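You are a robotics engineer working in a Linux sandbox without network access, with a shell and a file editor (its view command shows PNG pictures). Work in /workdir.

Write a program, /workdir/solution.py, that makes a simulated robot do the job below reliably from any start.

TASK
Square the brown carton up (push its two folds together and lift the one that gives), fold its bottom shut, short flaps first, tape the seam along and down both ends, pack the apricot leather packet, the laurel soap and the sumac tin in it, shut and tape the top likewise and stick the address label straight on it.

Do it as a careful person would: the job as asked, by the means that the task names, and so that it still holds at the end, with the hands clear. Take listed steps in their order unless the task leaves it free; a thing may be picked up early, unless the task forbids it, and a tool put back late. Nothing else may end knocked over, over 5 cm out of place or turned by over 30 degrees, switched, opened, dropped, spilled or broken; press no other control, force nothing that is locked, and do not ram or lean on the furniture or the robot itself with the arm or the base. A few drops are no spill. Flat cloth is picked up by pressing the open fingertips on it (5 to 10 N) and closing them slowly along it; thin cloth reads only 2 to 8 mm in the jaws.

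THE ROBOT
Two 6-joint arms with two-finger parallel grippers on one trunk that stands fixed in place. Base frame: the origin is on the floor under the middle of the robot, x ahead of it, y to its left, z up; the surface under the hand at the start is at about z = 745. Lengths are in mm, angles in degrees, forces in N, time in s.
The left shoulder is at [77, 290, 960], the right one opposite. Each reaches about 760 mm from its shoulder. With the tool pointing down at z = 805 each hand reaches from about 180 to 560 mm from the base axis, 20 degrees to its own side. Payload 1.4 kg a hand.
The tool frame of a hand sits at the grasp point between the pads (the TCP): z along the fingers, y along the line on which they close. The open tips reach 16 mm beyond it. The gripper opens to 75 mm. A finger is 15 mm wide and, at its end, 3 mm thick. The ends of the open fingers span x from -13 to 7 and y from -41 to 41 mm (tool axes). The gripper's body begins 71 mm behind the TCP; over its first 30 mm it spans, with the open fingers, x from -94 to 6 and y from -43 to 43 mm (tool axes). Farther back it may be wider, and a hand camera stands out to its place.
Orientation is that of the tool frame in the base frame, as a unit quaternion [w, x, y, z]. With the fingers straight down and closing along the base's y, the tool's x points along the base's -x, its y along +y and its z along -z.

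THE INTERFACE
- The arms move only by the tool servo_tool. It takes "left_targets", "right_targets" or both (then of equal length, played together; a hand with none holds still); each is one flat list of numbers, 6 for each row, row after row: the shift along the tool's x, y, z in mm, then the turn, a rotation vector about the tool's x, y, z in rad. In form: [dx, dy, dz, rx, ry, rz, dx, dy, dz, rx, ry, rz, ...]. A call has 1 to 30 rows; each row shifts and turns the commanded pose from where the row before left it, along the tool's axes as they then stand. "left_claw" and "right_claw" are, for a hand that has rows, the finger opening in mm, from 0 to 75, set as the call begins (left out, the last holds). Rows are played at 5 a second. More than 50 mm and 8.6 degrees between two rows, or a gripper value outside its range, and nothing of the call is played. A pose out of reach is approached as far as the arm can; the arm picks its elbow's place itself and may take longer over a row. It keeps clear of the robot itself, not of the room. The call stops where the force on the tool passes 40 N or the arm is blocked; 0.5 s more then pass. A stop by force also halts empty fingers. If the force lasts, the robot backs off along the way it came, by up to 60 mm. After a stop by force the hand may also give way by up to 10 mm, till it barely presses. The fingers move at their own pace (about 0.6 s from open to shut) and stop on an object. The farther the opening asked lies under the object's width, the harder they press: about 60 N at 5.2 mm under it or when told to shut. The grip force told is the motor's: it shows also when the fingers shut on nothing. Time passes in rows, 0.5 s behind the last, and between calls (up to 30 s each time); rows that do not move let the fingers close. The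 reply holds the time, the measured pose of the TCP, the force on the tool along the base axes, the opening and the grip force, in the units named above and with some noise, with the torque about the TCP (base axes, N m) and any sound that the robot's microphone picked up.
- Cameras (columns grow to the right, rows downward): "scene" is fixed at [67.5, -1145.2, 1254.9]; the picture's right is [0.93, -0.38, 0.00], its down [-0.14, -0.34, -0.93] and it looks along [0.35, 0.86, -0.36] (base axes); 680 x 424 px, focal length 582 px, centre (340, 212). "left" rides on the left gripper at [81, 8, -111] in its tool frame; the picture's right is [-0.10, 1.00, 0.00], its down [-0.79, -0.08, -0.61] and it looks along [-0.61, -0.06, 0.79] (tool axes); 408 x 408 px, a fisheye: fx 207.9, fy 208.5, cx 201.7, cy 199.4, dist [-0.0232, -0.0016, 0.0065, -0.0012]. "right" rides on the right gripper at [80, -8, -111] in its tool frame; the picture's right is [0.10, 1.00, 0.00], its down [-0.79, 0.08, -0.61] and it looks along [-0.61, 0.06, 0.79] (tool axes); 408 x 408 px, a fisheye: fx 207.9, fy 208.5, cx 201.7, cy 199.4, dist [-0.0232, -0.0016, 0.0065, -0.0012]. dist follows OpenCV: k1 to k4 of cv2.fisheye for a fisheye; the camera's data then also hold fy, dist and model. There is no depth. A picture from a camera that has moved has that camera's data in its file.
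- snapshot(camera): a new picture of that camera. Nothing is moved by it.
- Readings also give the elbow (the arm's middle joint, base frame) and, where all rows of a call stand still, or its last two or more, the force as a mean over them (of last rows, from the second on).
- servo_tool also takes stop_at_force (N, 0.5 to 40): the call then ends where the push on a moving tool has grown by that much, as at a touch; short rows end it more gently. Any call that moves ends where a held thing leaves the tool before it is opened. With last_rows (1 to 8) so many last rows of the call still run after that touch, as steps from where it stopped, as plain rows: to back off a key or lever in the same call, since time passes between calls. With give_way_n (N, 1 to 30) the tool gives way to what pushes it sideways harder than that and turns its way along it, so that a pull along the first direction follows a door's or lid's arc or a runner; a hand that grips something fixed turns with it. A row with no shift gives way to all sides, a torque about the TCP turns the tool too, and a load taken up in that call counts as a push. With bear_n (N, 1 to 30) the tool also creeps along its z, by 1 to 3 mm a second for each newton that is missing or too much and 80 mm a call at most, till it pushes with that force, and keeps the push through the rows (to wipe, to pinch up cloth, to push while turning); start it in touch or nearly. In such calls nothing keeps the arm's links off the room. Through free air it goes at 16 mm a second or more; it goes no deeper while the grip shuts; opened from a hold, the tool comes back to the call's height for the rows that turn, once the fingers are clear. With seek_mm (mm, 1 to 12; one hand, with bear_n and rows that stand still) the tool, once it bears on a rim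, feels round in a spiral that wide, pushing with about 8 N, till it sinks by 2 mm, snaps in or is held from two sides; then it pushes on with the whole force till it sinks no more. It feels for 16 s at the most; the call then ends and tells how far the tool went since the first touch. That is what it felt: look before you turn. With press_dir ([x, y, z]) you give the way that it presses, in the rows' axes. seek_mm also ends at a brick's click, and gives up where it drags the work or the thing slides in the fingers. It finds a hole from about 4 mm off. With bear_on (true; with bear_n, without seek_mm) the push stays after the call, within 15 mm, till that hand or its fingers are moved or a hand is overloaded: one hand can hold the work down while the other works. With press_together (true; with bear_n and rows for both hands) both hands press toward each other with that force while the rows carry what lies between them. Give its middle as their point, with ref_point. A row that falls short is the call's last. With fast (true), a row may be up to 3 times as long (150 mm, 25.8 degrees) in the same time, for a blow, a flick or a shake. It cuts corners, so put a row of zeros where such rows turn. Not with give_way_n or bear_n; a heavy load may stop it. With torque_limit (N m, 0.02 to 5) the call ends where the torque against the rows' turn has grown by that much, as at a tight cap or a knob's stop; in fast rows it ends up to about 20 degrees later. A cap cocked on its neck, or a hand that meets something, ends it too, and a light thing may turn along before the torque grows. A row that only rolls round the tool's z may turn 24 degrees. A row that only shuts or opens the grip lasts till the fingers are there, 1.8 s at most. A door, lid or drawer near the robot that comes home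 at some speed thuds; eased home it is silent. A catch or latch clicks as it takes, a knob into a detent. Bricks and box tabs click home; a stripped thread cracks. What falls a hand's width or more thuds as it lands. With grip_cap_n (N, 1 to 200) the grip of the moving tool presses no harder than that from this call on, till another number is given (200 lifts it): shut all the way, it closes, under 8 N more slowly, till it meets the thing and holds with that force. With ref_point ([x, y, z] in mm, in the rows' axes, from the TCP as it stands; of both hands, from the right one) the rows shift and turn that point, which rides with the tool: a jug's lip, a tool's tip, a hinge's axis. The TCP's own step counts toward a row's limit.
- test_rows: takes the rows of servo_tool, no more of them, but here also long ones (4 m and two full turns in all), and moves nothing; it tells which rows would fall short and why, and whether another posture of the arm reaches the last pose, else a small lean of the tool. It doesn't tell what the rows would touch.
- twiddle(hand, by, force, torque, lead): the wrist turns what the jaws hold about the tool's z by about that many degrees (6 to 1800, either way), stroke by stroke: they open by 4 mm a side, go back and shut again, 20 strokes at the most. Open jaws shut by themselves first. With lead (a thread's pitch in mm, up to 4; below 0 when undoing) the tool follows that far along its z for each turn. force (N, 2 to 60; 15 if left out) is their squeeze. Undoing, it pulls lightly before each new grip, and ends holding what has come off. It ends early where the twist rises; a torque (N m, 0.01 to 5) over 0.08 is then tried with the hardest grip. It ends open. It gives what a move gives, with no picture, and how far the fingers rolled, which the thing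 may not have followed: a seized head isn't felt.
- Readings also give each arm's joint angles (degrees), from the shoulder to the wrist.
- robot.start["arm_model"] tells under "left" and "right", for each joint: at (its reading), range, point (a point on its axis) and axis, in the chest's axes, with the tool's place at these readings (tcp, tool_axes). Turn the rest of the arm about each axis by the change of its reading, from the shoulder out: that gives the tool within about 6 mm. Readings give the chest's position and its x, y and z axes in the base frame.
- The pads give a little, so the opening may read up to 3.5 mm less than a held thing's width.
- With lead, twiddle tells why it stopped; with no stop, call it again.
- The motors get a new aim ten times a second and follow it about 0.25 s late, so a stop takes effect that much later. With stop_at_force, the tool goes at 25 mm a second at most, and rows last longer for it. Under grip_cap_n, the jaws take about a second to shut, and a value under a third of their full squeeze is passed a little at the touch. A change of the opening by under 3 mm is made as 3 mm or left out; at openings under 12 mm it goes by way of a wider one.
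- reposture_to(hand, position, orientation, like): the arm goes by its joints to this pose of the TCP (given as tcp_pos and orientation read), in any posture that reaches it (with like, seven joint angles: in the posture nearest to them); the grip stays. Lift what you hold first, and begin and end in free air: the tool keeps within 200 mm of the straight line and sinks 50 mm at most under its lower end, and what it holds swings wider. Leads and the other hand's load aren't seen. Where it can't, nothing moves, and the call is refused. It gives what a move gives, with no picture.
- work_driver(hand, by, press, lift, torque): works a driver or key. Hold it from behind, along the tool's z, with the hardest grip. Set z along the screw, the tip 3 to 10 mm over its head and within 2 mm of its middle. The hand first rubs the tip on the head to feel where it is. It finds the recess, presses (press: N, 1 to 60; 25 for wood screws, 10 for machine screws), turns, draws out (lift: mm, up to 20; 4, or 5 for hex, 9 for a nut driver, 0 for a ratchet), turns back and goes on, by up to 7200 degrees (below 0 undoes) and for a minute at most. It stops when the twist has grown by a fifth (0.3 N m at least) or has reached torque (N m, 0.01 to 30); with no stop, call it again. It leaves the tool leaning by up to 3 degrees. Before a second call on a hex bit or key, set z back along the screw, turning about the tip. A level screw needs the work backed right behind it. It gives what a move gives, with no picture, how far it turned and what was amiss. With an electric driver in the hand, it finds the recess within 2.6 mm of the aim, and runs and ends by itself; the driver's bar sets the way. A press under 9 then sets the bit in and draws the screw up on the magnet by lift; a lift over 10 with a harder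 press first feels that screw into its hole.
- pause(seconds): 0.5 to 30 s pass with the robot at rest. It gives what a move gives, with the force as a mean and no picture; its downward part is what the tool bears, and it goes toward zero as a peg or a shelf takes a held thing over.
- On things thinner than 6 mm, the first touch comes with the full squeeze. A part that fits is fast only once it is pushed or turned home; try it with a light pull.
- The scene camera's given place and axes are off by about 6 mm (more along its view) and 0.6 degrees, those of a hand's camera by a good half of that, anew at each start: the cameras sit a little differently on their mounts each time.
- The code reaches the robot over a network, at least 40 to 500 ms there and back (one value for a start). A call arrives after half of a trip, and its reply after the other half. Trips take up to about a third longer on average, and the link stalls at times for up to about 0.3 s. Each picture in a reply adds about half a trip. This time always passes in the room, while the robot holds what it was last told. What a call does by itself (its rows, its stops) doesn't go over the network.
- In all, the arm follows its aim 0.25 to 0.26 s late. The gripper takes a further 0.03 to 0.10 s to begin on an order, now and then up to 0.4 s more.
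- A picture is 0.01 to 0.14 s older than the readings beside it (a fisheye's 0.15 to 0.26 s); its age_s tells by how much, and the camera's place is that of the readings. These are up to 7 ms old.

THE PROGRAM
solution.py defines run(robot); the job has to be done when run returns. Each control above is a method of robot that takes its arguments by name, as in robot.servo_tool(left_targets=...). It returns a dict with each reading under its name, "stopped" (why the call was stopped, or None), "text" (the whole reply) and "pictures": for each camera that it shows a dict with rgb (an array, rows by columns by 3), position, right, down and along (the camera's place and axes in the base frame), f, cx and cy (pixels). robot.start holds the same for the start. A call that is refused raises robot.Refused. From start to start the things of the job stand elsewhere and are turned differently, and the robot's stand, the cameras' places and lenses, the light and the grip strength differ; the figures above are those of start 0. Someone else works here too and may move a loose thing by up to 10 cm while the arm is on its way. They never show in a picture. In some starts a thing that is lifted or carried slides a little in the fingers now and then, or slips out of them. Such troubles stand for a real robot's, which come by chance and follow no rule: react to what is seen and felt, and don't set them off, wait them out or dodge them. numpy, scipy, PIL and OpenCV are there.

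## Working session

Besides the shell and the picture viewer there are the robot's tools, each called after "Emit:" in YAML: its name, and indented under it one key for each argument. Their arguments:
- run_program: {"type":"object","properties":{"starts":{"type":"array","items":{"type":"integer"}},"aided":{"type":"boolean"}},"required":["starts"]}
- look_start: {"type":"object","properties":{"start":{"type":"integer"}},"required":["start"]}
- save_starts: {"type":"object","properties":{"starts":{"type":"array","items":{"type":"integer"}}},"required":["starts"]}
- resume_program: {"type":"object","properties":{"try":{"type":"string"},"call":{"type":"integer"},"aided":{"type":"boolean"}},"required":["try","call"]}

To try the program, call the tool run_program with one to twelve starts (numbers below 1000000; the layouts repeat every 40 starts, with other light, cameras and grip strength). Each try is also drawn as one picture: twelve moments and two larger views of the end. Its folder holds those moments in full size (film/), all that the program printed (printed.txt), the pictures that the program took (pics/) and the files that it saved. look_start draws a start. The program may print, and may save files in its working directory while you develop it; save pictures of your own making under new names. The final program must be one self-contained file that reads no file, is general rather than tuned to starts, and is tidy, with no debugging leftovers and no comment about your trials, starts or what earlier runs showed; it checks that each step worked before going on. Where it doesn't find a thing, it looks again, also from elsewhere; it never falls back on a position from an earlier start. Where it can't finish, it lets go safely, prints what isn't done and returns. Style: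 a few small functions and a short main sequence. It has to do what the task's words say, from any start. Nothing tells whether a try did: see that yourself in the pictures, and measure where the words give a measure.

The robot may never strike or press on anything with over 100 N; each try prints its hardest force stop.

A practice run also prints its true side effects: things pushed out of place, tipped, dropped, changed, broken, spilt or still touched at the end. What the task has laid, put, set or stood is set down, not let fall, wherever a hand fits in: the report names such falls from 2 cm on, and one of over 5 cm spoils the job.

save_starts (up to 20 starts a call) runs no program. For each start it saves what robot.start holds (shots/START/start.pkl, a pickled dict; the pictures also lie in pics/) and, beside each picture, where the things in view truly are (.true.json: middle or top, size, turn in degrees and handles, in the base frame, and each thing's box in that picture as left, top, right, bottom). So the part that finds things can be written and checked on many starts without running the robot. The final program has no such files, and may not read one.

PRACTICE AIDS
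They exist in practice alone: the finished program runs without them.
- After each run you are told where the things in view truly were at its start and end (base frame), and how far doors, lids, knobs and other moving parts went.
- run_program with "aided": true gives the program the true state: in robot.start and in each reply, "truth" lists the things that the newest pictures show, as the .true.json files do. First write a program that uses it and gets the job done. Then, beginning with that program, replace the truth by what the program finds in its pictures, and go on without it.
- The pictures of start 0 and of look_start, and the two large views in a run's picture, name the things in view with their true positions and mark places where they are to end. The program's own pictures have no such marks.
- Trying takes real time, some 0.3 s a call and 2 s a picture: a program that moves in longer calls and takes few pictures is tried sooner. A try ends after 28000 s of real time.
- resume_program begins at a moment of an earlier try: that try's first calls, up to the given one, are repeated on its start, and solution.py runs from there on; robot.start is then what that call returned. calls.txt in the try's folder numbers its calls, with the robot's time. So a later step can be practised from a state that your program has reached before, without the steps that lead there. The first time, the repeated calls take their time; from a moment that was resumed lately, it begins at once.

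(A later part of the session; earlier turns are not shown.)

```bash
cd /workdir; cat src/h_tape.py src/i_turn.py
```

```text
# ---------------------------------------------------------------- taping

ROLLER = np.array([103, -59, 34.0])
GUN_BALLS = [(0, 0, 34, 56), (103, -59, 22, 13), (103, -59, 46, 13), (70, -35, 12, 22), (70, -35, 45, 20),
             *[(x, -27.5, 32, 20) for x in (-90, -120, -150, -172)]]
HOLD = 22
GUN_GRIP = tip([-72, -27.5, 12], ry(-40) @ DOWN)


def hold_gun(bot, held):
    """Notes how the gun lies in the right hand."""
    bot.known["held"] = held
    bot.arm["right"].carry(4.0, at(held, [-10, -10, 30]), at(held, ROLLER), [(*at(held, b[:3]), b[3]) for b in GUN_BALLS])


def rolling(bot, x, z, angle):
    """The right hand's pose with the gun's roller at this place over the seam and its nose down by the angle."""
    return bot.known["box"] @ pose([x, 0, z], ry(angle) @ rx(90)) @ pose(-ROLLER) @ inv(bot.known["held"])


def handle_rim(view):
    """The outline of the gun's red handle, whose end fills the middle of the right camera's picture."""
    red = cv2.morphologyEx(np.uint8(shades(view)[..., 0] > 0.4), cv2.MORPH_OPEN, np.ones((5, 5)))
    rims = [rim for rim in cv2.findContours(red, cv2.RETR_EXTERNAL, cv2.CHAIN_APPROX_NONE)[0] if len(rim) > 250]
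    if not rims or view.opening < 15:
        raise Trouble("the tape gun is not in the hand")
    return max(rims, key=cv2.contourArea)


def check_gun(bot):
    """Measures how far the gun has turned and slid in the fingers since it was gripped; returns the picture too."""
    def slid(x):
        return pose(R=ry(x[0] - 1)) @ held @ pose([x[1] - 1, 0, 0])

    def misfit(x):
        return [cv2.pointPolygonTest(rim, uv, True) for uv in view.pixels(at(view.hand @ slid(x), points)).tolist()]

    view, (held, points), x = bot.look("right"), bot.known["gripped"], np.ones(2)
    rim = handle_rim(view)
    view.covered = [cv2.convexHull(rim)]
    for scale in (20, 2):
        x = least_squares(misfit, x, loss="cauchy", f_scale=scale, diff_step=0.05).x
    print("slid", x - 1)
    hold_gun(bot, slid(x))
    return abs(x[0] - 1), view


def lift_gun(bot):
    G = see(bot, "right", "gun")
    bot.go("right", shifted(G @ GUN_GRIP, 60 * UP), 50)
    bot.settle("right", shifted(G @ GUN_GRIP, 35 * UP))
    bot.move(right=G @ GUN_GRIP, speed=50, hold=2)
    bot.grip("right", 0, 7)
    view = bot.look("right")
    eye, held = inv(G) @ view.T, inv(view.hand) @ G
    rays = view.bearings(handle_rim(view)[::6, 0]) @ eye[:3, :3].T
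    bot.known["gripped"] = held, rays * (-182 - eye[0, 3]) / rays[:, :1] + eye[:3, 3]
    hold_gun(bot, held)
    del bot.room["gun"]
    bot.move(right=shifted(G @ GUN_GRIP, 90 * UP), speed=60)
    bot.go("right", shifted(rolling(bot, 60, 50, 50), -170 * bot.known["box"][:3, 1]), hold=2)


def take_gun(bot):
    """Takes the gun by its handle and stands it up; takes it anew if it turns in the fingers."""
    lift_gun(bot)
    for _ in range(3):
        if check_gun(bot)[0] < 2:
            return
        put_gun(bot)
        lift_gun(bot)


def put_gun(bot):
    """Lays the gun back where it lay."""
    G, arm = bot.known["gun"], bot.arm["right"]
    bot.go("right", shifted(G @ inv(bot.known["held"]), 70 * UP), hold=2)
    check_gun(bot)
    down = G @ inv(bot.known["held"])
    bot.move(right=shifted(down, 15 * UP), speed=50, hold=2)
    snap(bot, "over")
    bot.move(right=shifted(down, 2 * UP), speed=20, hold=1)
    arm.carry()
    bot.move(right=down, hold=3)
    snap(bot, "down")
    bot.grip("right", 50)
    bot.move(right=shifted(down, 70 * UP), speed=80)
    note(bot, "gun", G)


def hold_down(bot, x, bearing, tilt, steps):
    """Presses on the top with the left hand's open fingertips, one on each long flap."""
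    def on(z):
        return tip(at(B, [x, 0, z]), B[:3, :3] @ hand(bearing, tilt), x=4)

    B = bot.known["box"]
    bot.go("left", on(steps[0][0] + 25), 75)
    bot.arm["left"].carry(contact=(4, 0, 16))
    for z, force in steps:
        bot.move(left=on(z), left_push=-force * UP, speed=30, hold=1)
    note_box(bot, B, [90] * 4)


def lift_off(bot):
    left = bot.arm["left"]
    bot.move(left=left.goal, left_push=0 * UP, hold=1)
    bot.move(left=[shifted(left.goal, bot.known["box"][:3, :3] @ by) for by in ([-10, 10, 14], [-20, 140, 35])], speed=80)
    left.carry()


def roll(bot, x, z, angle, along=0, up=0, tries=1):
    """Leads the roller to a place over the seam with this push, and tells where it got to."""
    B, left, right, off = bot.known["box"], bot.arm["left"], bot.arm["right"], np.zeros(3)
    brace = dict(left=left.goal, left_push=B[:3, :3] @ [-0.4 * along, 0, -HOLD]) if left.push.any() else {}
    for _ in range(tries):
        aim = shifted(rolling(bot, x, z, angle), B[:3, :3] @ [-off[0], bot.known["aside"], -off[2]])
        if not bot.move(right=aim, right_push=B[:3, :3] @ [along, 0, up], speed=30, spin=15, hold=2, **brace):
            raise Trouble("the tape gun is stuck")
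        got = at(inv(B) @ right.true(), right.contact)
        bot.known["aside"] = np.clip(bot.known["aside"] - 0.7 * got[1], -25, 25)
        off = (got - [x, 0, z]) * [along == 0, 0, up == 0] * 0.8
        print(bot.robot.n, np.array([x, z, angle]), got, right.felt() @ B[:3, :3])
    return got


def lay_tape(bot, where, way):
    """Presses the roller along the way, and listens for the tape coming off its roll."""
    bot.heard = ""
    for x, z, angle, along, up in way:
        got = roll(bot, x, z, angle, along, up, 2 if up == 0 else 1)
        if np.abs(got - [x, 0, z]).max() > 22:
            raise Trouble(f"the roller has lost {where}")
    if "rip" not in bot.heard:
        print(f"no tape is laid on {where}")


def see_seam(bot):
    """Measures the carton from the hand that holds the gun, so that the arm's errors drop out."""
    def model(x):
        return panels(moved(B, x), [90] * 4, bot.known["lower"], bot.known["corner"])

    B = bot.known["box"]
    x, quality = fit([check_gun(bot)[1]], model, (7, 7, 1.5, 5))
    if quality < 0.3:
        raise Trouble("the seam is not to be seen")
    note_box(bot, moved(B, x), [90] * 4)


def tape_far_end(bot):
    hold_down(bot, -78, -25, 31, ((100, 0), (86, 5), (74, 9), (63, 13), (60, HOLD)))
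    bot.go("right", rolling(bot, 160, 10, 66), hold=3)
    see_seam(bot)
    roll(bot, 138, 4, 73, tries=2)
    end = roll(bot, 126, 4, 76, -2, tries=2)[0]
    lay_tape(bot, "the far end", [(end - 3, z, angle, -5.5, 0) for z, angle in ((4, 76), (26, 72), (46, 68))])
    snap(bot, "far")
    roll(bot, end, 52, 65, -1)
    roll(bot, end + 2, 76, 64)
    return end - 11.5


def tape_seam(bot, edge):
    for x in np.arange(edge - 12, edge - 40, -9):
        roll(bot, x, 80, 65, tries=2)
        top = roll(bot, x, 71, 65, up=-2)[2]
        if top > 62:
            break
    lay_tape(bot, "the top", [(x, top, 65, -1, -7), (x - 28, top, 66, -1.5, -9)])
    lift_off(bot)
    check_gun(bot)
    lay_tape(bot, "the top", [(x, top, angle, -0.5, -7.5) for x, angle in ((40, 52), (-30, 48), (-101, 47))])
    return top - 11.5


def tape_near_end(bot, top):
    hold_down(bot, 35, -70, 45, ((63, 0), (60, HOLD)))
    roll(bot, -108, top + 12, 46, up=-2)
    for x in (-130, -140, -150):
        roll(bot, x, top + 10, 45)
        if roll(bot, x, top - 9, 44)[2] < top + 3:
            break
    end = roll(bot, -127, top - 9, 44, 1.5, tries=2)[0]
    lay_tape(bot, "the near end", [(end + 2, top - down, angle, 5.5, 0) for down, angle in ((9, 44), (28, 43), (46, 43))])
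    return end


def cut_tape(bot, end, top):
    """Tips the blade onto the tape; if that does not part it, it parts as the gun is drawn away."""
    bot.heard = ""
    for out, angle in ((-2, 49), (0, 55), (4, 62), (8, 68)):
        if "snap" not in bot.heard:
            roll(bot, end - out, top - 44, angle, 4)
    snap(bot, "cut")
    roll(bot, end - 18, top - 40, 55)
    roll(bot, end - 18, top + 50, 50)
    roll(bot, end - 8, top + 95, 44)
    lift_off(bot)


def tape(bot):
    """Rolls one strip up the far wall, along the seam and down the near wall, and cuts it."""
    bot.known["aside"] = 0
    top = tape_seam(bot, tape_far_end(bot))
    cut_tape(bot, tape_near_end(bot, top), top)


# ---------------------------------------------------------------- turning the carton over

PLACE = pose([437, -70, TABLE + 59.3], rz(14))


def tumbling(bot, to, angle, s, lift):
    """The carton's pose part of the way to a place, while it tips forward, this far above the table."""
    B, known = bot.known["box"], bot.known
    swing = wrap(heading(to[:3, 1]) - heading(B[:3, 1]))
    T = pose(B[:3, 3] + s * (to[:3, 3] - B[:3, 3]), rz(s * swing) @ B[:3, :3] @ ry(s * angle))
    lowest = outline(panels(T, known["upper"], known["lower"], known["corner"]))[0][:, 2].min()
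    return shifted(T, (TABLE + lift - lowest) * UP)


def tipped(T, edge, angle):
    """The pose T tipped back by the angle about a crosswise edge."""
    return T @ pose(edge, ry(-angle)) @ pose(-np.array(edge))


def lay_on_end(bot):
    """Takes the carton between a pad of each hand, near an upper corner, and lets it turn onto its far end."""
    def hands(steps, out=0):
        ways = {side: [] for side in SIDES}
        for (T, angle), (side, sign, *rolls) in itertools.product(steps, (("left", 1, -45, -15, -22), ("right", -1, -55, 3, 14))):
            R = rz(heading(T[:3, 1]) - 90) @ ry(np.interp(angle, [0, 60, 90], rolls)) @ hand(-90 * sign, 45, 90 * sign)
            ways[side].append(tip(at(T, [-92, (78.6 + out) * sign, 31]), R, y=-33.5 * np.sign(R[2, 1])))
        return ways

    def squeeze(T, force, down=0):
        return dict(left_push=-force * T[:3, 1] - down * UP, right_push=force * T[:3, 1] - down * UP)

    B, end, edge = bot.known["box"], pose([484, -48, TABLE + 113.6], rz(-15) @ ry(90)), [113.6, 0, -130.5]
    start = {side: way[0] for side, way in hands([(B, 0)], 18).items()}
    for side, arm in bot.arm.items():
        arm.carry(contact=(-1, -33.5 * np.sign(start[side][2, 1]), 16))
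    bot.meet(**start, claws=(67, 67))
    bot.move(**hands([(B, 0)]), speed=30)
    bot.move(**hands([(B, 0)]), **squeeze(B, 8), hold=3)
    tips = [at(arm.true(), arm.contact) for arm in bot.arm.values()]
    print("span", at(inv(B), tips))
    snap(bot, "grip")
    if abs((tips[0] - tips[1]) @ B[:3, 1] - 157) > 15:
        raise Trouble("the carton is not between the hands")
    way = [(tumbling(bot, tipped(end, edge, 30), 60, s, 10), 60 * s) for s in np.linspace(0, 1, 7)[1:]]
    bot.move(**hands(way[:3]), **squeeze(way[2][0], 8, -0.4), speed=50, spin=20)
    snap(bot, "mid")
    bot.move(**hands(way[3:]), **squeeze(end, 8, -0.4), speed=50, spin=20, hold=2)
    snap(bot, "up")
    bot.move(**hands([(tipped(end, edge, angle), 90 - angle) for angle in (30, 22, 15)]), **squeeze(end, 7), speed=40)
    snap(bot, "15")
    bot.move(**hands([(tipped(end, edge, angle), 90 - angle) for angle in (7, 0)]), **squeeze(end, 6, 1), speed=40, hold=2)
    snap(bot, "end")
    bot.move(**hands([(end, 90)]), **squeeze(end, 0), hold=3)
    bot.move(**hands([(end, 90)], 18), speed=40)
    for arm in bot.arm.values():
        arm.carry()
    note_box(bot, end @ pose([0, 0, -18], ry(180)), [0] * 4, [90] * 4, 180 - bot.known["corner"])
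    snap(bot, "free")


def set_upright(bot):
    """Takes the carton by a top flap and sets it on its bottom; for the last part it turns in a loose grip."""
    def holding(T, skew):
        return pinch(flap(T, "left", bot.known["upper"][2], bot.known["corner"]), skew, 41, 20)

    def tip_to(angle):
        return tipped(PLACE, [-113.6, 0, -59.3], angle)

    B = bot.known["box"]
    bot.meet(back(holding(B, -12), 48), REST, (40, None))
    bot.move(left=holding(B, -12), speed=50, hold=1)
    if bot.grip("left", 0, 6, grip_cap_n=30) < 1.5:
        raise Trouble("the flap is not between the fingers")
    bot.arm["left"].carry(0.8, at(inv(holding(B, -12)), B[:3, 3]))
    snap(bot, "gripped")
    bot.move(left=[holding(tumbling(bot, tip_to(32), 58, s, 20), -12) for s in np.linspace(0, 1, 6)], speed=80, spin=25)
    snap(bot, "tipped")
    bot.move(left=holding(tip_to(32), -12), speed=30)
    bot.arm["left"].carry()
    bot.move(left=[holding(tip_to(angle), 20 - angle) for angle in (32, 24, 16)], left_push=-UP, speed=30, grip_cap_n=4)
    snap(bot, "pivot")
    bot.move(left=[holding(tip_to(angle), 20 - angle) for angle in (8, 0)], left_push=-2 * UP, speed=30, hold=2)
    snap(bot, "down")
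    bot.move(left=holding(PLACE, 20), left_push=0 * UP, grip_cap_n=200, left_claw=34, hold=3)
    bot.move(left=back(holding(PLACE, 20), 60))
    note_box(bot, PLACE, bot.known["upper"])


def turn_over(bot):
    lay_on_end(bot)
    print(see_box(bot), bot.known["box"][:3, 3])
    set_upright(bot)
    print(see_box(bot), bot.known["box"][:3, 3], heading(bot.known["box"][:3, 0]))
```

```bash
cd /workdir; cat src/j_pack.py src/k_label.py; cat dev/devkit.py dev/all.py dev/e39.py dev/mk.sh dev/go.sh dev/dryall.sh
```

```text
# ---------------------------------------------------------------- packing

# For each item: its hand, the turns it can be gripped at, its place in the carton, and the hand's pitch and slant there.
PACKING = {"packet": ("left", (0, 180), (0, -37), 0, -18),
           "soap": ("right", (0, 180, 90, 270), (-4, 30), 0, 14),
           "tin": ("right", (0, 25, -25, 50, -50), (64, 30), 34, 14)}


def around(p, R):
    """The pose of a hand that has the point p between its pads."""
    return pose(p - R @ [-3, 0, 8], R)


def grip_for(bot, name):
    side, turns, _, pitch, _ = PACKING[name]
    T = bot.known[name] if name != "tin" else pose(bot.known[name][:3, 3])

    def ways():
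        for slant, askew, tilt, about in itertools.product((0, 10, -10), (0, 18, -18), (pitch, 10, 20, 30), turns):
            grip = around(at(T, [0, 0, 17 + abs(slant) / 2]), T[:3, :3] @ rz(about + askew) @ rx(slant) @ hand(0, tilt))
            yield [grip, back(grip, 50), back(grip, 100)]

    return bot.choose(side, ways(), (name, "trays", "table"), enough=10)[0]


def pick(bot, side, name):
    """Takes an item, after making sure from just above it that it still lies there."""
    see(bot, side, name)
    for _ in range(4):
        before = bot.known[name]
        bot.go(side, back(grip_for(bot, name), 100), 75, hold=2)
        T, score, quality = find([bot.look(side)], name, near=before[:2, 3], reach=(100, 100))
        print(name, T[:3, 3], heading(T[:3, 0]).round(), round(score, 2), round(quality, 2))
        if score > 0.7 and quality > 0.4 and gap(before, T)[0] < 16:
            note(bot, name, T)
            break
        if gap(before, see(bot, side, name))[0] < 12:
            bot.go(side, back(grip_for(bot, name), 100))
            break
    grip = grip_for(bot, name)
    bot.settle(side, back(grip, 45))
    bot.move(**{side: grip}, speed=60, hold=1)
    width = bot.grip(side, 0, 8, grip_cap_n=30)
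    snap(bot, "gripped")
    del bot.room[name]
    bot.arm[side].carry(0.8, load=[(x, 0, 8, 27) for x in ((-32, 0, 32) if name == "packet" else (0,))])
    if width < 25:
        raise Dropped(f"the {name} is not between the fingers")
    bot.move(**{side: back(grip, 100)}, speed=80)


def way_in(bot, name):
    """Poses that lead an item from above the flaps down to its place."""
    side, _, (x, y), pitch, slant = PACKING[name]
    B = bot.known["box"]

    def ways():
        for lean in range(0, 41, 8):
            tipping = rz(bot.arm[side].bearing(B[:3, 3])) @ [0, -1, 0]
            yield [around(at(B, [x * near, y * near, z]), turn(tipping, lean * part) @ B[:3, :3] @ rx(slant) @ hand(0, pitch))
                   for z, near, part in ((185, 0.6, 1), (120, 0.7, 0.6), (60, 0.8, 0.15), (5, 1, 0), (-25, 1, 0))]

    return bot.choose(side, ways(), ("carton", "table"), enough=15)


def put_in(bot, side, name):
    way = way_in(bot, name)
    bot.go(side, way[0])
    bot.move(**{side: way[1:]}, speed=70, hold=1)
    snap(bot, "in")
    bot.arm[side].carry()
    bot.move(**{side: shifted(way[-1], -12 * UP)}, speed=25, hold=2)
    if bot.arm[side].width < 25:
        raise Dropped(f"the {name} is no longer between the fingers")
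    bot.grip(side, min(bot.arm[side].width + 11, 75), 5, grip_cap_n=200)
    bot.move(**{side: way[::-1]}, speed=80)
    snap(bot, "out", (side,))


def pack_item(bot, name):
    """Brings an item into the carton; if it slips out of the fingers, looks where it fell and takes it again."""
    side = PACKING[name][0]
    for _ in range(4):
        bot.go(other(side), REST)
        try:
            pick(bot, side, name)
            return put_in(bot, side, name)
        except Dropped as trouble:
            print(trouble)
            bot.arm[side].carry()
            below = bot.arm[side].true()
            bot.move(**{side: back(below, 60), side + "_claw": 60}, grip_cap_n=200)
            if (np.abs(at(inv(bot.known["box"]), below[:3, 3])[:2]) < [100, 65]).all():
                return
            note(bot, name, pose(below[:3, 3]))
    raise Trouble(f"the {name} keeps slipping out of the fingers")


def pack(bot):
    for name in ITEMS:
        pack_item(bot, name)
    print(see_box(bot), bot.known["box"][:3, 3], heading(bot.known["box"][:3, 0]))


# ---------------------------------------------------------------- the label

SHEET = [lying(0, 0, 0, 62, 100, 0)]
# The pinches that let the left hand lay the label along the seam: the hand's angle to the label's length, and its roll.
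PINCHES = [(-65, -90), (80, 90), (-80, -90), (-45, -90), (65, 90), (95, 90), (-40, 90), (-20, -90), (0, -90),
           (110, 90), (-95, -90), (122, 90), (-108, -90)]


def dipped(T, angle):
    """The pose of a level hand, one finger above the other, with its fingers pointing down by the angle."""
    return tip(at(T, [-1, 0, 16]), turn(np.cross(UP, T[:3, 2]), angle) @ T[:3, :3])


def take_label(bot):
    """Pinches the corner of the label's free end and peels it off; returns the label's pose in the hand."""
    def ways():
        for dip, (about, roll) in itertools.product((15, 25, 35, 45), PINCHES):
            corner = [np.clip(about / 3, -14, 14), np.interp(abs(about), [20, 45], [-34, -38]), 0]
            grip = dipped(tip(at(L, corner), L[:3, :3] @ hand(90 + about, 90, roll)), dip)
            way_in = unit(L[:3, 1] * 1.5 + grip[:3, 2] * [1, 1, 0] * (abs(about) < 100))
            yield [shifted(grip, -32 * way_in), grip, shifted(grip, L[:3, :3] @ [0, -25, 65])]

    see(bot, "left", "label")
    L = bot.known["label"] @ pose([0, 0, 78])
    bot.grip("left", 30)
    bot.room["label"] = [block(L @ pose([0, 37, -36]), 120, 110, 75)]
    before, grip, after = bot.choose("left", ways(), enough=8)
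    print("grip", (inv(L) @ grip)[:3, 2].round(2))
    bot.go("left", before)
    bot.settle("left", before)
    bot.move(left=grip, speed=30, hold=2)
    snap(bot, "in", ("left",))
    bot.grip("left", 0, 6)
    bot.move(left=after, speed=25)
    held = inv(tip(at(grip, [-1, 0, 16]), axes(grip[:3, 2] * [1, 1, 0], grip[:3, 0]))) @ L
    bot.arm["left"].carry(load=[(*at(held, [x, y, 0]), 18) for x in (-17, 17) for y in (-35, 0, 35)])
    snap(bot, "peeled", ("left",))
    return held


def lay_label(bot, held):
    """Holds the label over the left flap, sees with the other camera how it lies, and lowers it square to the seam."""
    def hands(dip):
        B = bot.known["box"]
        T = max((B @ pose([0, 39, 60], rz(about)) @ inv(held) for about in (90, -90)),
                key=lambda T: T[:3, 2] @ B[:3, :2] @ [0.4, -1])
        rise = 80 * rz(heading(T[:3, 2])) @ [1 - np.cos(np.radians(dip)), 0, np.sin(np.radians(dip))]
        return [shifted(dipped(T, dip), by) for by in (rise + 30 * UP, rise, 12 * UP)]

    left = bot.arm["left"]
    load = left.load
    left.carry()
    way = bot.choose("left", map(hands, (16, 22, 30, 10)), enough=5, least=-5)
    dip = np.degrees(np.arcsin(-way[0][2, 2]))
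    left.carry(load=load)
    bot.go("left", way[0])
    left.carry()
    bot.settle("left", way[0])
    views = [peek(bot, "right", at(bot.known["box"], [0, 20, 60]), 230, rolls) for rolls in ((50, 30), (-50, -30))]
    B, quality = locate(views, bot.known["box"], panels(np.eye(4), [90] * 4, [90] * 4, bot.known["corner"]))
    note_box(bot, B, [90] * 4)
    seen, sure = locate(views, left.true() @ held, SHEET, (6, 6, 5, 6))
    print("dip", dip, quality, sure)
    held[:] = inv(left.true()) @ seen
    held[1, 3] = 0
    way = hands(dip)
    bot.settle("left", way[0])
    bot.move(left=way[1], speed=25, hold=1)
    snap(bot, "touch", ("right",))
    bot.move(left=shifted(way[2], -12 * UP), speed=15, hold=2)
    snap(bot, "down", ("right",))
    return at(inv(B), at(way[2], [-1, 0, 16]))


def on_label(bot, x, z, turns=(20, 20, -20)):
    B = bot.known["box"]
    return tip(at(B, [x, 39, z]), B[:3, :3] @ hand(*turns), x=4)


def hand_over(bot, x):
    """Presses the label down at its free end, and takes the left hand off the other."""
    left, right = bot.arm["left"], bot.arm["right"]
    bot.grip("right", 0)
    above, down = bot.choose("right", ([on_label(bot, x, z, (bearing, tilt, roll)) for z in (100, 60)]
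                                       for tilt in (20, 32, 44) for bearing in (20, 55, 90) for roll in (0, -45, 45)),
                             ("carton",), enough=25)
    bot.go("right", above)
    right.carry(contact=(4, 0, 16))
    bot.move(right=down, speed=30)
    bot.move(right=down, right_push=-6 * UP, hold=2)
    snap(bot, "press", ("scene", "right"))
    bot.grip("left", 10)
    snap(bot, "open", ("right",))
    bot.move(left=shifted(left.goal, -35 * unit(left.goal[:3, 2] * [1, 1, 0])), speed=20)
    snap(bot, "out", ("scene", "right"))
    bot.move(left=[shifted(left.goal, by) for by in ([0, 0, 30], [0, 90, 50])])
    bot.move(right=down, right_push=0 * UP, hold=1)
    bot.move(right=above, speed=40)
    bot.go("left", REST)


def smooth_label(bot, x):
    """Strokes the label flat from the end that is stuck."""
    way = np.sign(x)
    bot.go("right", on_label(bot, x, 95), 36)
    bot.move(right=on_label(bot, x, 60), speed=30)
    bot.move(right=on_label(bot, x, 59), right_push=-6 * UP, hold=1)
    for width, xs in ((36, (-48,)), (50, (48,)), (14, (-48, 48))):
        bot.move(right=[on_label(bot, x * way, 59) for x in xs], right_claw=width, speed=35)
    bot.move(right=on_label(bot, 48 * way, 62), right_push=0 * UP, hold=1)
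    bot.move(right=on_label(bot, 48 * way, 110))
    bot.arm["right"].carry()
    snap(bot, "done", ("scene", "right"))


def stick_label(bot):
    free_end = -30 * np.sign(lay_label(bot, take_label(bot))[0])
    hand_over(bot, free_end)
    smooth_label(bot, free_end)

# ---- development only
import pickle, os, time, traceback
np.set_printoptions(precision=1, suppress=True, linewidth=200)
class Spy:
    """counts calls, logs replies"""
    def __init__(s, robot): s.r = robot; s.start = robot.start; s.n = 0; s.log = []; s.last = {}; s.Refused = getattr(robot, 'Refused', Exception)
    def __getattr__(s, name):
        def call(**a):
            r = getattr(s.r, name)(**a); s.n += 1; s.last = r
            s.log.append((s.n, name, {k: v for k, v in r.items() if k != 'pictures'}))
            if r.get('stopped') or 'out of reach' in r['text']: print('  call', s.n, 'STOP', r['stopped'] or [l for l in r['text'].split('\n') if 'reach' in l])
            for l in r['text'].split('\n'):
                if 'sound' in l or 'heard' in l or 'microphone' in l: print('  call', s.n, l)
            return r
        return call
VIEWS = []
_look = Robot.look
def _spy_look(self, name):
    v = _look(self, name); v.n = self.robot.n; v.name = name; v.truth = self.robot.last.get('truth'); v.hands = {s: a.true() for s, a in self.arm.items()}
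    if v.arm: v.motors, v.sense, v.aim = v.arm.motors, v.arm.sense, v.arm.aim
    VIEWS.append(v); return v
Robot.look = _spy_look
_send = Robot.send
def _spy_send(self, steps, options):
    ok = _send(self, steps, options); self.robot.log[-1][2]['sent'] = {s: a.sent for s, a in self.arm.items()}
    return ok
Robot.send = _spy_send
def view_dict(v):
    d = dict(v.__dict__); d['arm'] = v.arm.side if v.arm else None; return d
def dump(g):
    pickle.dump(dict(views=[view_dict(v) for v in VIEWS], log=g.robot.log, arms={s: a.__dict__ for s, a in g.arm.items()}), open('log.pkl', 'wb'))
def checkpoint(g, name, **state):
    pickle.dump(dict(n=g.robot.n, arms={s: dict(a.__dict__) for s, a in g.arm.items()}, state=state, room=g.room, known=g.known), open(f'ck_{name}.pkl', 'wb'))
    print('checkpoint', name, 'at call', g.robot.n)
def fix_arm(a):
    a.twist = np.zeros((6, 4, 4)); a.twist[:, :3, :3] = np.cross(np.eye(3), a.axis[:, None]); a.twist[:, :3, 3] = np.cross(a.point, a.axis)
    a.load = getattr(a, 'load', []); a.rise = getattr(a, 'rise', 0.); a.tint = getattr(a, 'tint', np.array([.24, .36, 4.58]))
def restore(robot, path):
    d = pickle.load(open(path, 'rb')); g = Robot.__new__(Robot); g.robot = Spy(robot); g.robot.n = d['n']; g.reply = robot.start; g.arm = {}; g.heard = ''
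    g.room = Robot(robot).room if 'arm_model' in robot.start else Robot(type('S', (), dict(start=pickle.load(open('/workdir/shots/0/start.pkl', 'rb'))))).room
    g.room.update(d.get('room', {})); g.known = d.get('known', {})
    for s in SIDES:
        g.arm[s] = Arm.__new__(Arm); g.arm[s].push = np.zeros(3); g.arm[s].sense = np.zeros(6); g.arm[s].carry(); g.arm[s].__dict__.update(d['arms'][s])
        fix_arm(g.arm[s])
        if 'aim' not in d['arms'][s]: g.arm[s].aim = g.arm[s].aim_for(g.arm[s].row())
    return g, d['state']
def tell(g, tag=''):
    out = [tag]
    for s, a in g.arm.items():
        out.append(f"{s[0]} {a.true()[:3,3].round()} e{(a.true()[:3,3]-a.goal[:3,3]).round()} a{gap(a.true(),a.goal)[1]:.0f} F{a.force.round()} w{a.width:.0f}")
    print(g.robot.n, *out)
SHORT = {'back bottom flap': 'Bb', 'front bottom flap': 'Fb', 'left bottom flap': 'Lb', 'right bottom flap': 'Rb', 'back top flap': 'Bt', 'front top flap': 'Ft', 'left top flap': 'Lt', 'right top flap': 'Rt', 'left wall': 'L', 'right wall': 'R', 'back wall': 'B'}
KNOWN = {}
def carton_truth(g, tag=''):
    out = []
    for t in g.robot.last.get('truth') or []:
        KNOWN[t['name']] = t
        n = t['name'].replace('brown carton', '').strip()
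        if n in SHORT: out.append(f"{SHORT[n]}{t['now']:.0f}")
        elif n == '': out.append(f"C{np.array(t['centre']).astype(int)}y{t['yaw']:.0f}t{t.get('tilt')}")
    print('   ', tag, *sorted(out))
def snap(g, tag='', cams=('scene',)):
    for c in cams: v = g.look(c); v.tag = tag
    tell(g, tag); carton_truth(g)
def tip_at(g, s, x=-1.0, y=0.0): return at(g.arm[s].true(), [x, y, 16])

def aim(g, side, eye, target, up=(1, 0, 0), off=22):
    """tool pose whose camera is at eye and has the target 'off' degrees above the picture's centre"""
    z = unit(np.subtract(target, eye)); R = axes(z, -np.asarray(up, float)) @ ry(37.6 - off)
    return pose(np.asarray(eye, float) - R @ [81, 8 if side == 'left' else -8, -111], R)
def tell(g, tag=''):
    out = [tag]
    for s, a in g.arm.items():
        if s in QUIET: continue
        out.append(f"{s[0]} {at(a.true(), a.contact).round()} e{(at(a.true(), a.contact)-at(a.goal, a.contact)).round()} a{gap(a.true(),a.goal)[1]:.0f} P{a.felt()} w{a.width:.0f}")
    print(g.robot.n, *out)
QUIET = set()
def carton_truth(g, tag='', seen={}):
    out = []
    for t in g.robot.last.get('truth') or []:
        KNOWN[t['name']] = t
        n = t['name'].replace('brown carton', '').strip()
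        if n in SHORT: k, s = SHORT[n], f"{t['now']:.0f}"
        elif n == '' or 'tray' not in n and 'door' not in n and n != 'inside' and 'centre' in t: k, s = n[-5:] or 'C', f"{np.array(t['centre']).astype(int)}y{t.get('yaw',0):.0f}t{t.get('tilt')}"
        else: continue
        if seen.get(k) != s.replace('-0', '0'): out.append(k + s)
        seen[k] = s.replace('-0', '0')
    if out: print('   ', tag, *sorted(out))
_fit = fit
def fit(views, model, spread):
    x, q = _fit(views, model, spread); FITS.append(([v.n for v in views], model(x), model(0 * x)))
    if VERBOSE: print('      fit', [v.n for v in views][-4:], x, round(q, 2))
    return x, q
FITS = []; VERBOSE = True
_dump = dump
def dump(g):
    _dump(g); pickle.dump(FITS, open('fits.pkl', 'wb'))
def stages(robot, *steps, ck=None):
    global VERBOSE
    g = restore(robot, f'/workdir/runs/{ck}.pkl')[0] if ck else Robot(Spy(robot))
    try:
        for step in steps:
            VERBOSE = step is not survey
            step(g); checkpoint(g, step.__name__); tell(g); carton_truth(g)
    except Trouble as e:
        print('TROUBLE', e, [f.name for f in traceback.extract_tb(e.__traceback__)][1:]); snap(g, 'trouble')
    finally: dump(g)
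def best_view(g, side, p, normal, n=6000):
    """a posture whose camera sees the point p on a surface with this normal"""
    arm = g.arm[side]; lo, hi = arm.limits(); rng = np.random.default_rng(0); sgn = 1 if side == 'left' else -1
    def score(q):
        F = arm.chain(q)[0]; eye = F[:, :3, :3] @ [81, 8 * sgn, -111] + F[:, :3, 3]; d = p - eye; dist = np.linalg.norm(d, axis=1); d /= dist[:, None]
        loc = np.einsum('nij,ni->nj', F[:, :3, :3], d); off = np.degrees(np.arccos(loc @ unit([-.2, 0, .98])))
        return np.minimum(-(d @ normal), .8) / np.maximum(dist, 150) * 200 - np.maximum(off - 18, 0) * .02 - np.maximum(30 - g.clearance(side, q), 0) * .05
    q = rng.uniform(np.maximum(lo + 6, [-60, -50, 25, -80, 0, -115]), np.minimum(hi - 6, [80, 80, 160, 85, 180, 115]), (n, 6)); s = score(q)
    for sc in (10, 6, 3, 2):
        q = np.clip(np.repeat(q[np.argsort(-s)[:10]], 100, 0) + rng.normal(0, sc, (1000, 6)), np.maximum(lo + 6, [-90, -90, 25, -90, -90, -115]), hi - 6); s = score(q)
    print('view score', s.max().round(2), q[s.argmax()].round()); return q[s.argmax()]
def inspect(g):
    """pictures of both end walls and the top"""
    B = g.known['box']; g.go('left', REST)
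    for side, p, n in (('right', [-114, 0, 10], -B[:3, 0]), ('right', [114, 0, 10], B[:3, 0]), ('right', [0, 0, 59], UP)):
        try: g.go(side, best_view(g, side, at(B, p), n), hold=2); g.look(side).tag = 'inspect'
        except Trouble as e: print(e)
    print([t for t in g.robot.last.get('truth') or [] if 'address' in t['name']])
import builtins
_LOG = []
def print(*a, **k):
    if os.getcwd() == '/tmp': return builtins.print(*a, **k)
    if not _LOG: _LOG.append(open('dev.txt', 'w'))
    builtins.print(*a, **k, file=_LOG[0], flush=True)
    if a and str(a[0]).startswith('TROUBLE'): builtins.print(*a)
def fold_top(bot): fold_short(bot); fold_long(bot)
def fold_bottom(bot): fold_short(bot); fold_long(bot)
def tape_bottom(bot): take_gun(bot); tape(bot); put_gun(bot)
def tape_top(bot): take_gun(bot); tape(bot); put_gun(bot)
ALL = [survey, lay_out, crack_open, push_folds, stand_up, fold_bottom, tape_bottom, turn_over, pack, fold_top, tape_top, stick_label, inspect]
def run(robot): stages(robot, *ALL)
#!/bin/bash
# mk.sh exp.py : solution.py = src + devkit + experiment
cd /workdir; cat src/[a-y]_*.py dev/devkit.py dev/all.py "$@" > solution.py
#!/bin/bash
# go.sh exp.py start : build + dry run
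cd /workdir; rm -f v/a.png; dev/mk.sh $1; python3 dev/dry.py ${2:-14} > /tmp/dry.txt 2>&1; grep -E "DRY|TROUBLE" /tmp/dry.txt | cut -c1-160 | head -${3:-14}; grep -A40 Traceback /tmp/dry.txt | grep -v '\^\^' | tail -9 | cut -c1-200; echo built
#!/bin/bash
# dryall.sh exp.py starts... : dry runs, worst line per (function, kind)
cd /workdir; dev/mk.sh $1; shift
echo "$@" | tr ' ' '\n' | OMP_NUM_THREADS=1 OPENBLAS_NUM_THREADS=1 xargs -P2 -I{} sh -c 'python3 dev/dry.py {} > /tmp/dry_{}.txt 2>&1'
python3 - "$@" <<'P'
import sys,re
for st in sys.argv[1:]:
    t=open(f'/tmp/dry_{st}.txt').read(); W={}
    for m in re.finditer(r'DRY: (\w+) \d+ (room \w+ \w+|body \w+ \w+|table \w+ \w+|arms \S+|short \w+) (.*)',t):
        if re.match(r'room \w+ (packet|soap|tin|gun)',m[2]) and m[1] in ('pick','lift_gun','put_gun'): continue
        v=re.match(r'-?\d+',m[3]); k=m[1]+':'+m[2].replace('right','R').replace('left','L').replace('room ','').replace(' ','.')
        W[k]=min(W.get(k,99),int(v[0])) if v else ''
    tr=re.findall(r'TROUBLE.*',t)+(t.strip().split('\n')[-3:] if 'Traceback' in t else [])
    print(st,*[f'{k}{v}' for k,v in W.items()],*[x.replace("'","")[:170] for x in tr])
P
```

```bash
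cd /workdir; cat dev/dry.py dev/util.py; ls src dev | head -150 | tr '\n' ' '
```

```text
"""Dry run: kinematic stand-in for the robot, to catch unreachable poses."""
import traceback,sys,pickle,json,numpy as np,os
from scipy.spatial.transform import Rotation as Rot
ns={}; exec(compile(open('/workdir/solution.py').read(),'solution','exec'),ns)
ns['calibrate']=lambda a,v:9999
ST=int(sys.argv[1])%40
_aim=ns['Arm'].aim_for
def _dry_aim(s,row):
    w,s.weight=s.weight,0; a=_aim(s,np.r_[row[:6],0,0,0,row[9:]]); s.weight=w; return a
ns['Arm'].aim_for=_dry_aim
def _truth():
    T={}
    for c in ('scene','left','right'):
        for t in json.load(open(f'/workdir/shots/{ST}/pics/000_{c}.true.json'))['things']: T[t['name']]=t
    P=lambda t,o=(0,0,0):ns['pose']([*t.get('centre',t.get('top'))[:2],745],ns['rz'](t['yaw']))@ns['pose'](o)
    return dict(carton=P(T['brown carton inside'],[0,50,0]),gun=P(T['red tape gun'],[23,7,0]) if 'red tape gun' in T else P(T['laurel soap'])@ns['pose']([0,0,0],ns['rz'](86))@ns['pose']([87,-120,0]),label=P(T['address label']),soap=P(T['laurel soap']),tin=P(T['sumac tin']),packet=P(T['apricot leather packet']))
TR=_truth(); BOT=[]
_init=ns['Robot'].__init__
def init(s,r): _init(s,r); BOT.append(s)
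ns['Robot'].__init__=init
ns['find']=lambda views,name,**k:(BOT[-1].known.get(name,TR[name]),1.2,.6)
ns['fit']=lambda views,model,spread:(np.zeros(len(spread)),.6)
ns['learn_tint']=lambda *a:None
STAND={0:(676,-86,0),1:(632,190,12),5:(688,-118,12),8:(648,-38,-6),9:(712,118,-6),11:(700,-14,12),14:(692,-62,-12),18:(672,-194,6),21:(684,118,0),33:(652,-54,6),35:(732,274,6),37:(704,162,-6)}.get(ST,(max(TR['carton'][0,3]+170,655),TR['carton'][1,3]-75,0))
ns['spot']=lambda *a,**k:(1,ns['pose']([*STAND[:2],745],ns['rz'](STAND[2])))
_sr=ns['survey_room']
def sr(bot,views):
    _sr(bot,views[:1]); bot.room['wall']=[ns['block'](ns['pose']([400,max(470,TR['label'][1,3]+120,TR['packet'][1,3]+60)+145,1000]),1600,200,1200)]
ns['survey_room']=sr
ns['handle_rim']=lambda v:np.array([[[150,100]],[[250,100]],[[250,250]],[[150,250]]],np.int32).repeat(6,0)
ns['check_gun']=lambda bot:(0,None)
ns['Robot'].heard=property(lambda s:'rip snap',lambda s,v:None)
class Fake:
    def __init__(s,st):
        s.start=pickle.load(open(f'/workdir/shots/{st%40}/start.pkl','rb')); s.r=dict(s.start); s.w=dict(left=75,right=75); s.n=0
        s.K={h:ns['Arm'](s.start,h) for h in ('left','right')}
        s.T={h:s.K[h].told for h in s.K}; s.q={h:s.K[h].zero.copy() for h in s.K}
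    def balls(s,h):
        F,p,d=s.K[h].chain(s.q[h]); w=s.w[h]/2
        L=[('cam',(81,8 if h=='left' else -8,-111),23),('stalk',(35,0,-118),10),('cyl',(-44,0,-130),30),('cyl',(-44,0,-100),32),('j5',(-44,0,-166),33)]
        L+=[('body',(x,y,-72),24) for x in (-18,-45,-73) for y in (-21,21)]+[('fing',(-1,k*w,10),6) for k in (-1,1)]+[('fing',(-15,k*(w+4),-22),16) for k in (-1,1)]+[('fing',(-30,k*(w+8),-48),20) for k in (-1,1)]
        B=[(n,ns['at'](F,c),r) for n,c,r in L]+[('j5m',p[4]+d[4]*10,36),('j4',p[3],38)]
        B+=[('fore',c,34) for c in np.linspace(p[2],p[3],6)]+[('upper',c,42) for c in np.linspace(p[1],p[2],6)]
        return B
    def servo_tool(s,**a):
        r=dict(s.r,pictures={},text=''); s.n+=1; said=set()
        def say(key,*t):
            fn=[fr.name for fr in traceback.extract_stack() if fr.filename=='solution' and fr.name not in ('send','play','move','go','meet','grip','settle','call','_spy_send','<genexpr>','swing')][-1]
            if key not in said: said.add(key); print('DRY:',fn,s.n,key,*t)
        for h in s.K: s.w[h]=a.get(h+'_claw',s.w[h]); r[h+"_grip_width"]=s.K[h].width=max(s.w[h],3)
        if a.get('grip_cap_n')==30 and sys._getframe(1) and any(fr.name=='pick' for fr in traceback.extract_stack()):
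            for h in s.K:
                if h+'_claw' in a: s.w[h]=r[h+"_grip_width"]=s.K[h].width=48
        rows={h:np.reshape(a[h+'_targets'],(-1,6)) for h in s.K if h+'_targets' in a}
        for i in range(len(next(iter(rows.values())))):
            for h in rows:
                row=rows[h][i]
                assert np.linalg.norm(row[:3])<50 and np.linalg.norm(row[3:])<np.radians(8.6),row
                s.T[h]=s.T[h]@ns['pose'](row[:3],Rot.from_rotvec(row[3:]).as_matrix())
                s.q[h],e=s.K[h].ik(s.T[h],s.q[h])
                if e>6: say('short '+h,s.T[h][:3,3],s.q[h],round(e))
            B={h:s.balls(h) for h in s.K}
            for h in rows:
                for n,c,rad in B[h]:
                    if n not in ('upper','fore') and np.hypot(max(c[0]-165,0),max(c[2]-885,0))<rad: say('body '+h+' '+n,c.round(),s.T[h][:3,3].round())
                    if n!='fing' and c[2]-rad<735: say('table '+h+' '+n,c.round())
            for h in rows:
                cen,rr=s.K[h].balls(s.q[h])
                for name in BOT[-1].room:
                    if name in ('table','trunk','carton','packet','soap','tin','gun') and (name in ('table','trunk','carton') or s.w[h]>45) or name in getattr(BOT[-1],'skip',()): continue
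                    d=(BOT[-1].spaces(cen,[n for n in BOT[-1].room if n!=name])-rr).min()
                    if d<(-8 if name=='trays' else 0): say('room '+h+' '+name,round(d),s.T[h][:3,3].round())
            g=min((np.linalg.norm(c-c2)-r1-r2,n,n2) for n,c,r1 in B['left'] for n2,c2,r2 in B['right'])
            if g[0]<12: say('arms '+g[1]+'-'+g[2],round(g[0]),s.T['left'][:3,3].round(),s.T['right'][:3,3].round())
        for h in s.K:
            x,y,z,w=Rot.from_matrix(s.T[h][:3,:3]).as_quat()
            r[h+'_tcp_pos']=s.T[h][:3,3].copy(); r[h+'_orientation']=[w,x,y,z]; r[h+'_joint angles']=np.insert(s.q[h],2,0)
        s.r=r; return r
    def snapshot(s,camera): s.n+=1; return dict(pictures={camera:s.start['pictures'][camera]},text='',stopped=None,truth=[])
    Refused=KeyError
    def reposture_to(s,**a): s.n+=1; return s.r
    def pause(s,seconds): s.n+=1; return s.r
ns['KNOWN'].update({k:dict(centre=[478,-118,756],now=0) for k in ('brown carton back wall','brown carton left wall')})
for c in ('scene','left','right'):
    for t in json.load(open(f'/workdir/shots/{int(sys.argv[1])%40}/pics/000_{c}.true.json'))['things']: ns['KNOWN'][t['name']]=t
f=Fake(int(sys.argv[1]))
_r=ns['restore']
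def restore(robot,path):
    g,st=_r(robot,path); BOT.append(g)
    for h,a in g.arm.items(): a.sent=a.order(a.row());f.T[h]=a.sent;f.q[h]=a.motors;f.w[h]=a.width;f.n=g.robot.n
    return g,st
ns['restore']=restore
_send=ns['Robot'].send
def send(bot,steps,options):
    n=len(next(iter(steps.values()))); worst=99
    if any(r[0][6:9].any() for p in steps.values() for r in p[-1:]):
        for i in range(n):
            c={h:a.hull(_aim(a,steps[h][i][0] if h in steps else a.row())) for h,a in bot.arm.items()}
            worst=min(worst,(np.linalg.norm(c['left'][0][0][:,None]-c['right'][0][0],axis=-1)-c['left'][1][:,None]-c['right'][1]).min())
        if worst<6: print('DRY:',[fr.name for fr in traceback.extract_stack() if fr.filename=='solution' and fr.name not in ('send','play','move','go','meet','grip','settle','call','_spy_send','<genexpr>','swing','press','roll')][-1],f.n,'arms cmd',round(worst))
    return _send(bot,steps,options)
ns['Robot'].send=send
os.chdir('/tmp'); ns['run'](f)
import sys,json,glob,os
for _f in sorted(glob.glob('/workdir/src/[a-y]_*.py')): exec(compile(open(_f).read(),_f,'exec'))
import pickle
np.set_printoptions(precision=1, suppress=True, linewidth=200)
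def start(st): return pickle.load(open(f'/workdir/shots/{st%40}/start.pkl','rb'))
def truth(st):
    T={}
    for c in ('scene','left','right'):
        for t in json.load(open(f'/workdir/shots/{st%40}/pics/000_{c}.true.json'))['things']: T[t['name']]=t
    return T
def line(im,v,A,B,f=1,col=(0,255,0)):
    uv=(v.pixels(np.linspace(A,B,20))+.5)*f-.5
    cv2.polylines(im,[np.round(np.clip(uv,-5000,5000)*16).astype(np.int32)],False,col,1,cv2.LINE_AA,4)
def big(v,f): return cv2.resize(v.rgb[:,:,::-1],None,fx=f,fy=f,interpolation=cv2.INTER_CUBIC if f>=1 else cv2.INTER_AREA)
def grid(ims,n):
    h=max(i.shape[0] for i in ims); w=max(i.shape[1] for i in ims)
    ims=[cv2.copyMakeBorder(i,0,h-i.shape[0],0,w-i.shape[1],0) for i in ims]
    while len(ims)%n: ims.append(ims[0]*0)
    return np.vstack([np.hstack(ims[i:i+n]) for i in range(0,len(ims),n)])
def lastrun(k=-1): return sorted(glob.glob('/workdir/runs/*_start*'),key=lambda s:(int(s.split('/')[-1].split('_')[0]),os.path.getmtime(s)))[k]
def fix_arm(a):
    a.twist = np.zeros((6, 4, 4)); a.twist[:, :3, :3] = np.cross(np.eye(3), a.axis[:, None]); a.twist[:, :3, 3] = np.cross(a.point, a.axis)
    a.load = getattr(a, 'load', []); a.rise = getattr(a, 'rise', 0.); a.tint = getattr(a, 'tint', np.array([.24, .36, 4.58]))
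def fakebot(st=14):
    return Robot(type('S',(),dict(start=start(st))))
def load(d=None):
    d=d or lastrun()
    if not d.startswith('/'): d=sorted(glob.glob('/workdir/runs/'+d+'*'))[0]
    L=pickle.load(open(d+'/log.pkl','rb'));arms={}
    for s in SIDES: arms[s]=Arm.__new__(Arm);arms[s].__dict__.update(L['arms'][s]);fix_arm(arms[s])
    V=[]
    for x in L['views']:
        v=View.__new__(View);v.__dict__.update(x);v.arm=arms.get(x['arm']);v.balls=getattr(v,'balls',[]);v.covered=getattr(v,'covered',[]);V.append(v)
    return V,arms,L['log']
def label(im,t):
    im=np.ascontiguousarray(im);cv2.putText(im,str(t),(4,16),0,.55,(0,0,0),3);cv2.putText(im,str(t),(4,16),0,.55,(0,255,255),1);return im
def ortho(v,B,x0,x1,y0,y1,z,res=.5,step=20):
    X,Y=np.meshgrid(np.arange(x0,x1,res),np.arange(y1,y0,-res))
    im=cv2.remap(np.ascontiguousarray(v.rgb[:,:,::-1]),v.pixels(at(B,np.dstack([X,Y,X*0+z]))).astype(np.float32),None,cv2.INTER_CUBIC)
    for x in range(int(np.ceil(x0/step))*step,x1,step):
        for y in range(int(np.ceil(y0/step))*step,y1,step): cv2.circle(im,(int((x-x0)/res),int((y1-y)/res)),2 if x%100==0 and y%100==0 else 1,(255,255,0),-1)
        cv2.putText(im,str(x),(int((x-x0)/res)-10,10),0,.35,(255,255,255))
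    for y in range(int(np.ceil(y0/step))*step,y1,step): cv2.putText(im,str(y),(0,int((y1-y)/res)+4),0,.35,(255,255,255))
    return im
def save(im,n='a'): cv2.imwrite(f'/workdir/v/{n}.png',im)
def sheet(d=None,n=4,crop=(100,60,560,424),f=.8,sel=None,name='a'):
    V,_,_=load(d);ims=[]
    for v in (V if sel is None else V[sel]):
        if v.arm is None: im=v.rgb[crop[1]:crop[3],crop[0]:crop[2],::-1]
        else: im=v.rgb[:crop[3]-crop[1],:,::-1]
        ims.append(label(cv2.resize(im,None,fx=f,fy=f,interpolation=cv2.INTER_AREA if f<1 else cv2.INTER_CUBIC),f"{v.n} {getattr(v,'tag','')}"))
    save(grid(ims,n),name)
def mosaic(V,x0,x1,y0,y1,z,res=1.,step=50):
    X,Y=np.meshgrid(np.arange(x0,x1,res),np.arange(y1,y0,-res)); st=[]
    for v in V:
        if v.arm is None: continue
        uv=v.pixels(np.dstack([X,Y,X*0+z])).astype(np.float32)
        im=cv2.remap(v.rgb,uv,None,cv2.INTER_CUBIC).astype(np.float32); im[cv2.remap(v.clear(),uv,None,cv2.INTER_NEAREST)==0]=np.nan; st.append(im)
    import warnings; warnings.simplefilter('ignore')
    im=np.nan_to_num(np.nanmedian(np.array(st),0)).astype(np.uint8)[:,:,::-1].copy()
    for x in range(int(np.ceil(x0/step))*step,x1,step):
        for y in range(int(np.ceil(y0/step))*step,y1,step): cv2.circle(im,(int((x-x0)/res),int((y1-y)/res)),1,(255,255,0),-1)
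        cv2.putText(im,str(x),(int((x-x0)/res)-10,10),0,.35,(255,255,255))
    for y in range(int(np.ceil(y0/step))*step,y1,step): cv2.putText(im,str(y),(0,int((y1-y)/res)+4),0,.35,(255,255,255))
    return im
STS=[0,1,5,8,9,11,14,18,21,33,35,37]
def alltruth(st,V=()):
    T=truth(st)
    for v in V:
        for t in v.truth or []: T[t['name']]=t
    if 'label feeder' not in T:
        t=T['address label']; T['label feeder']=dict(t,centre=at(pose(t['centre'],rz(t['yaw'])),[0,33,-38]))
    if 'brown carton' not in T:
        t=T['brown carton inside']; T['brown carton']=dict(t,centre=at(pose(t['top'],rz(t['yaw'])),[0,50,-76]))
    return T

def resurvey(st,run='043'):
    """recalibrates a stored survey with the present model"""
    V,arms,_=load(f'{run}_start{st}'); H=[v for v in V if v.arm][:24]
    for v in H: a=v.arm; v.q=v.motors+a.sag(v.motors)-a.FLEX*(v.aim-v.motors-v.sense*a.DRAG)/a.GIVE-a.LAG*v.sense; v.place()
    n=calibrate(list(arms.values()),H); return H,arms,alltruth(st,V),n
def overlay(v,parts,f=2,col=(0,255,0),im=None):
    im=big(v,f) if im is None else im; P,t=outline(parts); ok=visible(v,P,parts)
    for p in (v.pixels(P[ok])+.5)*f-.5: cv2.circle(im,tuple(np.round(p*16).astype(int).tolist()),14,col,-1,cv2.LINE_AA,4)
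    return im

def showfits(run=None,sel=None,f=1.,n=4,maxv=4):
    d=lastrun() if run is None else sorted(glob.glob('/workdir/runs/'+run+'*'))[0]
    V={v.n:v for v in load(d)[0]}; F=pickle.load(open(d+'/fits.pkl','rb')); ims=[]
    for i in (range(len(F)) if sel is None else sel):
        for k in F[i][0][:maxv]: ims.append(label(overlay(V[k],F[i][1],f)[:int(330*f)],f'{i}:{k}'))
    save(grid(ims,n))
def truebot(st):
    """a robot whose room comes from the truth of a start"""
    g=fakebot(st); T={}
    for d in sorted(glob.glob(f'/workdir/shots/{st%40}/pics/*.true.json')):
        for t in json.load(open(d))['things']: T[t['name']]=t
    P=lambda t,o=(0,0,0):pose([*t.get('centre',t.get('top'))[:2],745],rz(t['yaw']))@pose(o)
    K=dict(carton=P(T['brown carton inside'],[0,50,0]),gun=P(T['red tape gun'],[23,7,0]) if 'red tape gun' in T else P(T['laurel soap'])@pose([0,0,0],rz(86))@pose([87,-120,0]),label=P(T['address label']),soap=P(T['laurel soap']),tin=P(T['sumac tin']),packet=P(T['apricot leather packet']))
    for n,X in K.items(): note(g,n,shifted(X,[-12,0,0]))
    k=g.known
    g.room["trays"]=[block(k["gun"]@pose([-21,37,6]),340,250,12),block(k["label"]@pose([0,-42,6]),180,300,12)]
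    g.room['stand']=[block(pose([max(K['carton'][0,3]+190,660)-12,K['carton'][1,3]-75,745])@pose([0,0,0],ry(12))@pose([70,0,150]),160,440,330)]
    g.room['wall']=[block(pose([400,max(470,K['label'][1,3]+120,K['packet'][1,3]+60)+145,1000]),1600,200,1200)]
    for a in g.arm.values(): a.q=np.array(REST,float); a.goal=a.fk(a.q)
    return g
dev: all.py ba0.py ba1.py ba2.py ba3.py ba4.py ba5.py ba6.py base.py cam.py devkit.py dry.py dryall.sh e1.py e10.py e11.py e12.py e13.py e14.py e15.py e16.py e17.py e18.py e19.py e2.py e20.py e21.py e22.py e23.py e24.py e25.py e26.py e27.py e28.py e29.py e3.py e30.py e31.py e32.py e33.py e34.py e35.py e36.py e37.py e38.py e39.py e4.py e40.py e41.py e5.py e6.py e7.py e8.py e9.py fit0.py fit1.py fit2.py fr.py gen1.py go.sh k.py k1.py kin.py kp.py ly.py mk.sh ov.py ov2.py rig0.py rooms.pkl s1.py s10.py s11.py s12.py s13.py s14.py s15.py s16.py s17.py s18.py s19.py s2.py s20.py s21.py s22.py s23.py s24.py s25.py s26.py s27.py s28.py s29.py s3.py s30.py s31.py s32.py s33.py s34.py s35.py s36.py s37.py s38.py s39.py s4.py s40.py s41.py s42.py s43.py s44.py s45.py s46.py s47.py s48.py s49.py s5.py s50.py s51.py s52.py s6.py s7.py s8.py s9.py t1.py t10.py t11.py t12.py t13.py t14.py t2.py t3.py t4.py t5.py t6.py t7.py t8.py t9.py tri.py tri2.py util.py  src: a_core.py c_vision.py d_survey.py d_trays.py e_carton.py f_square.py g_fold.py h_tape.py 
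```

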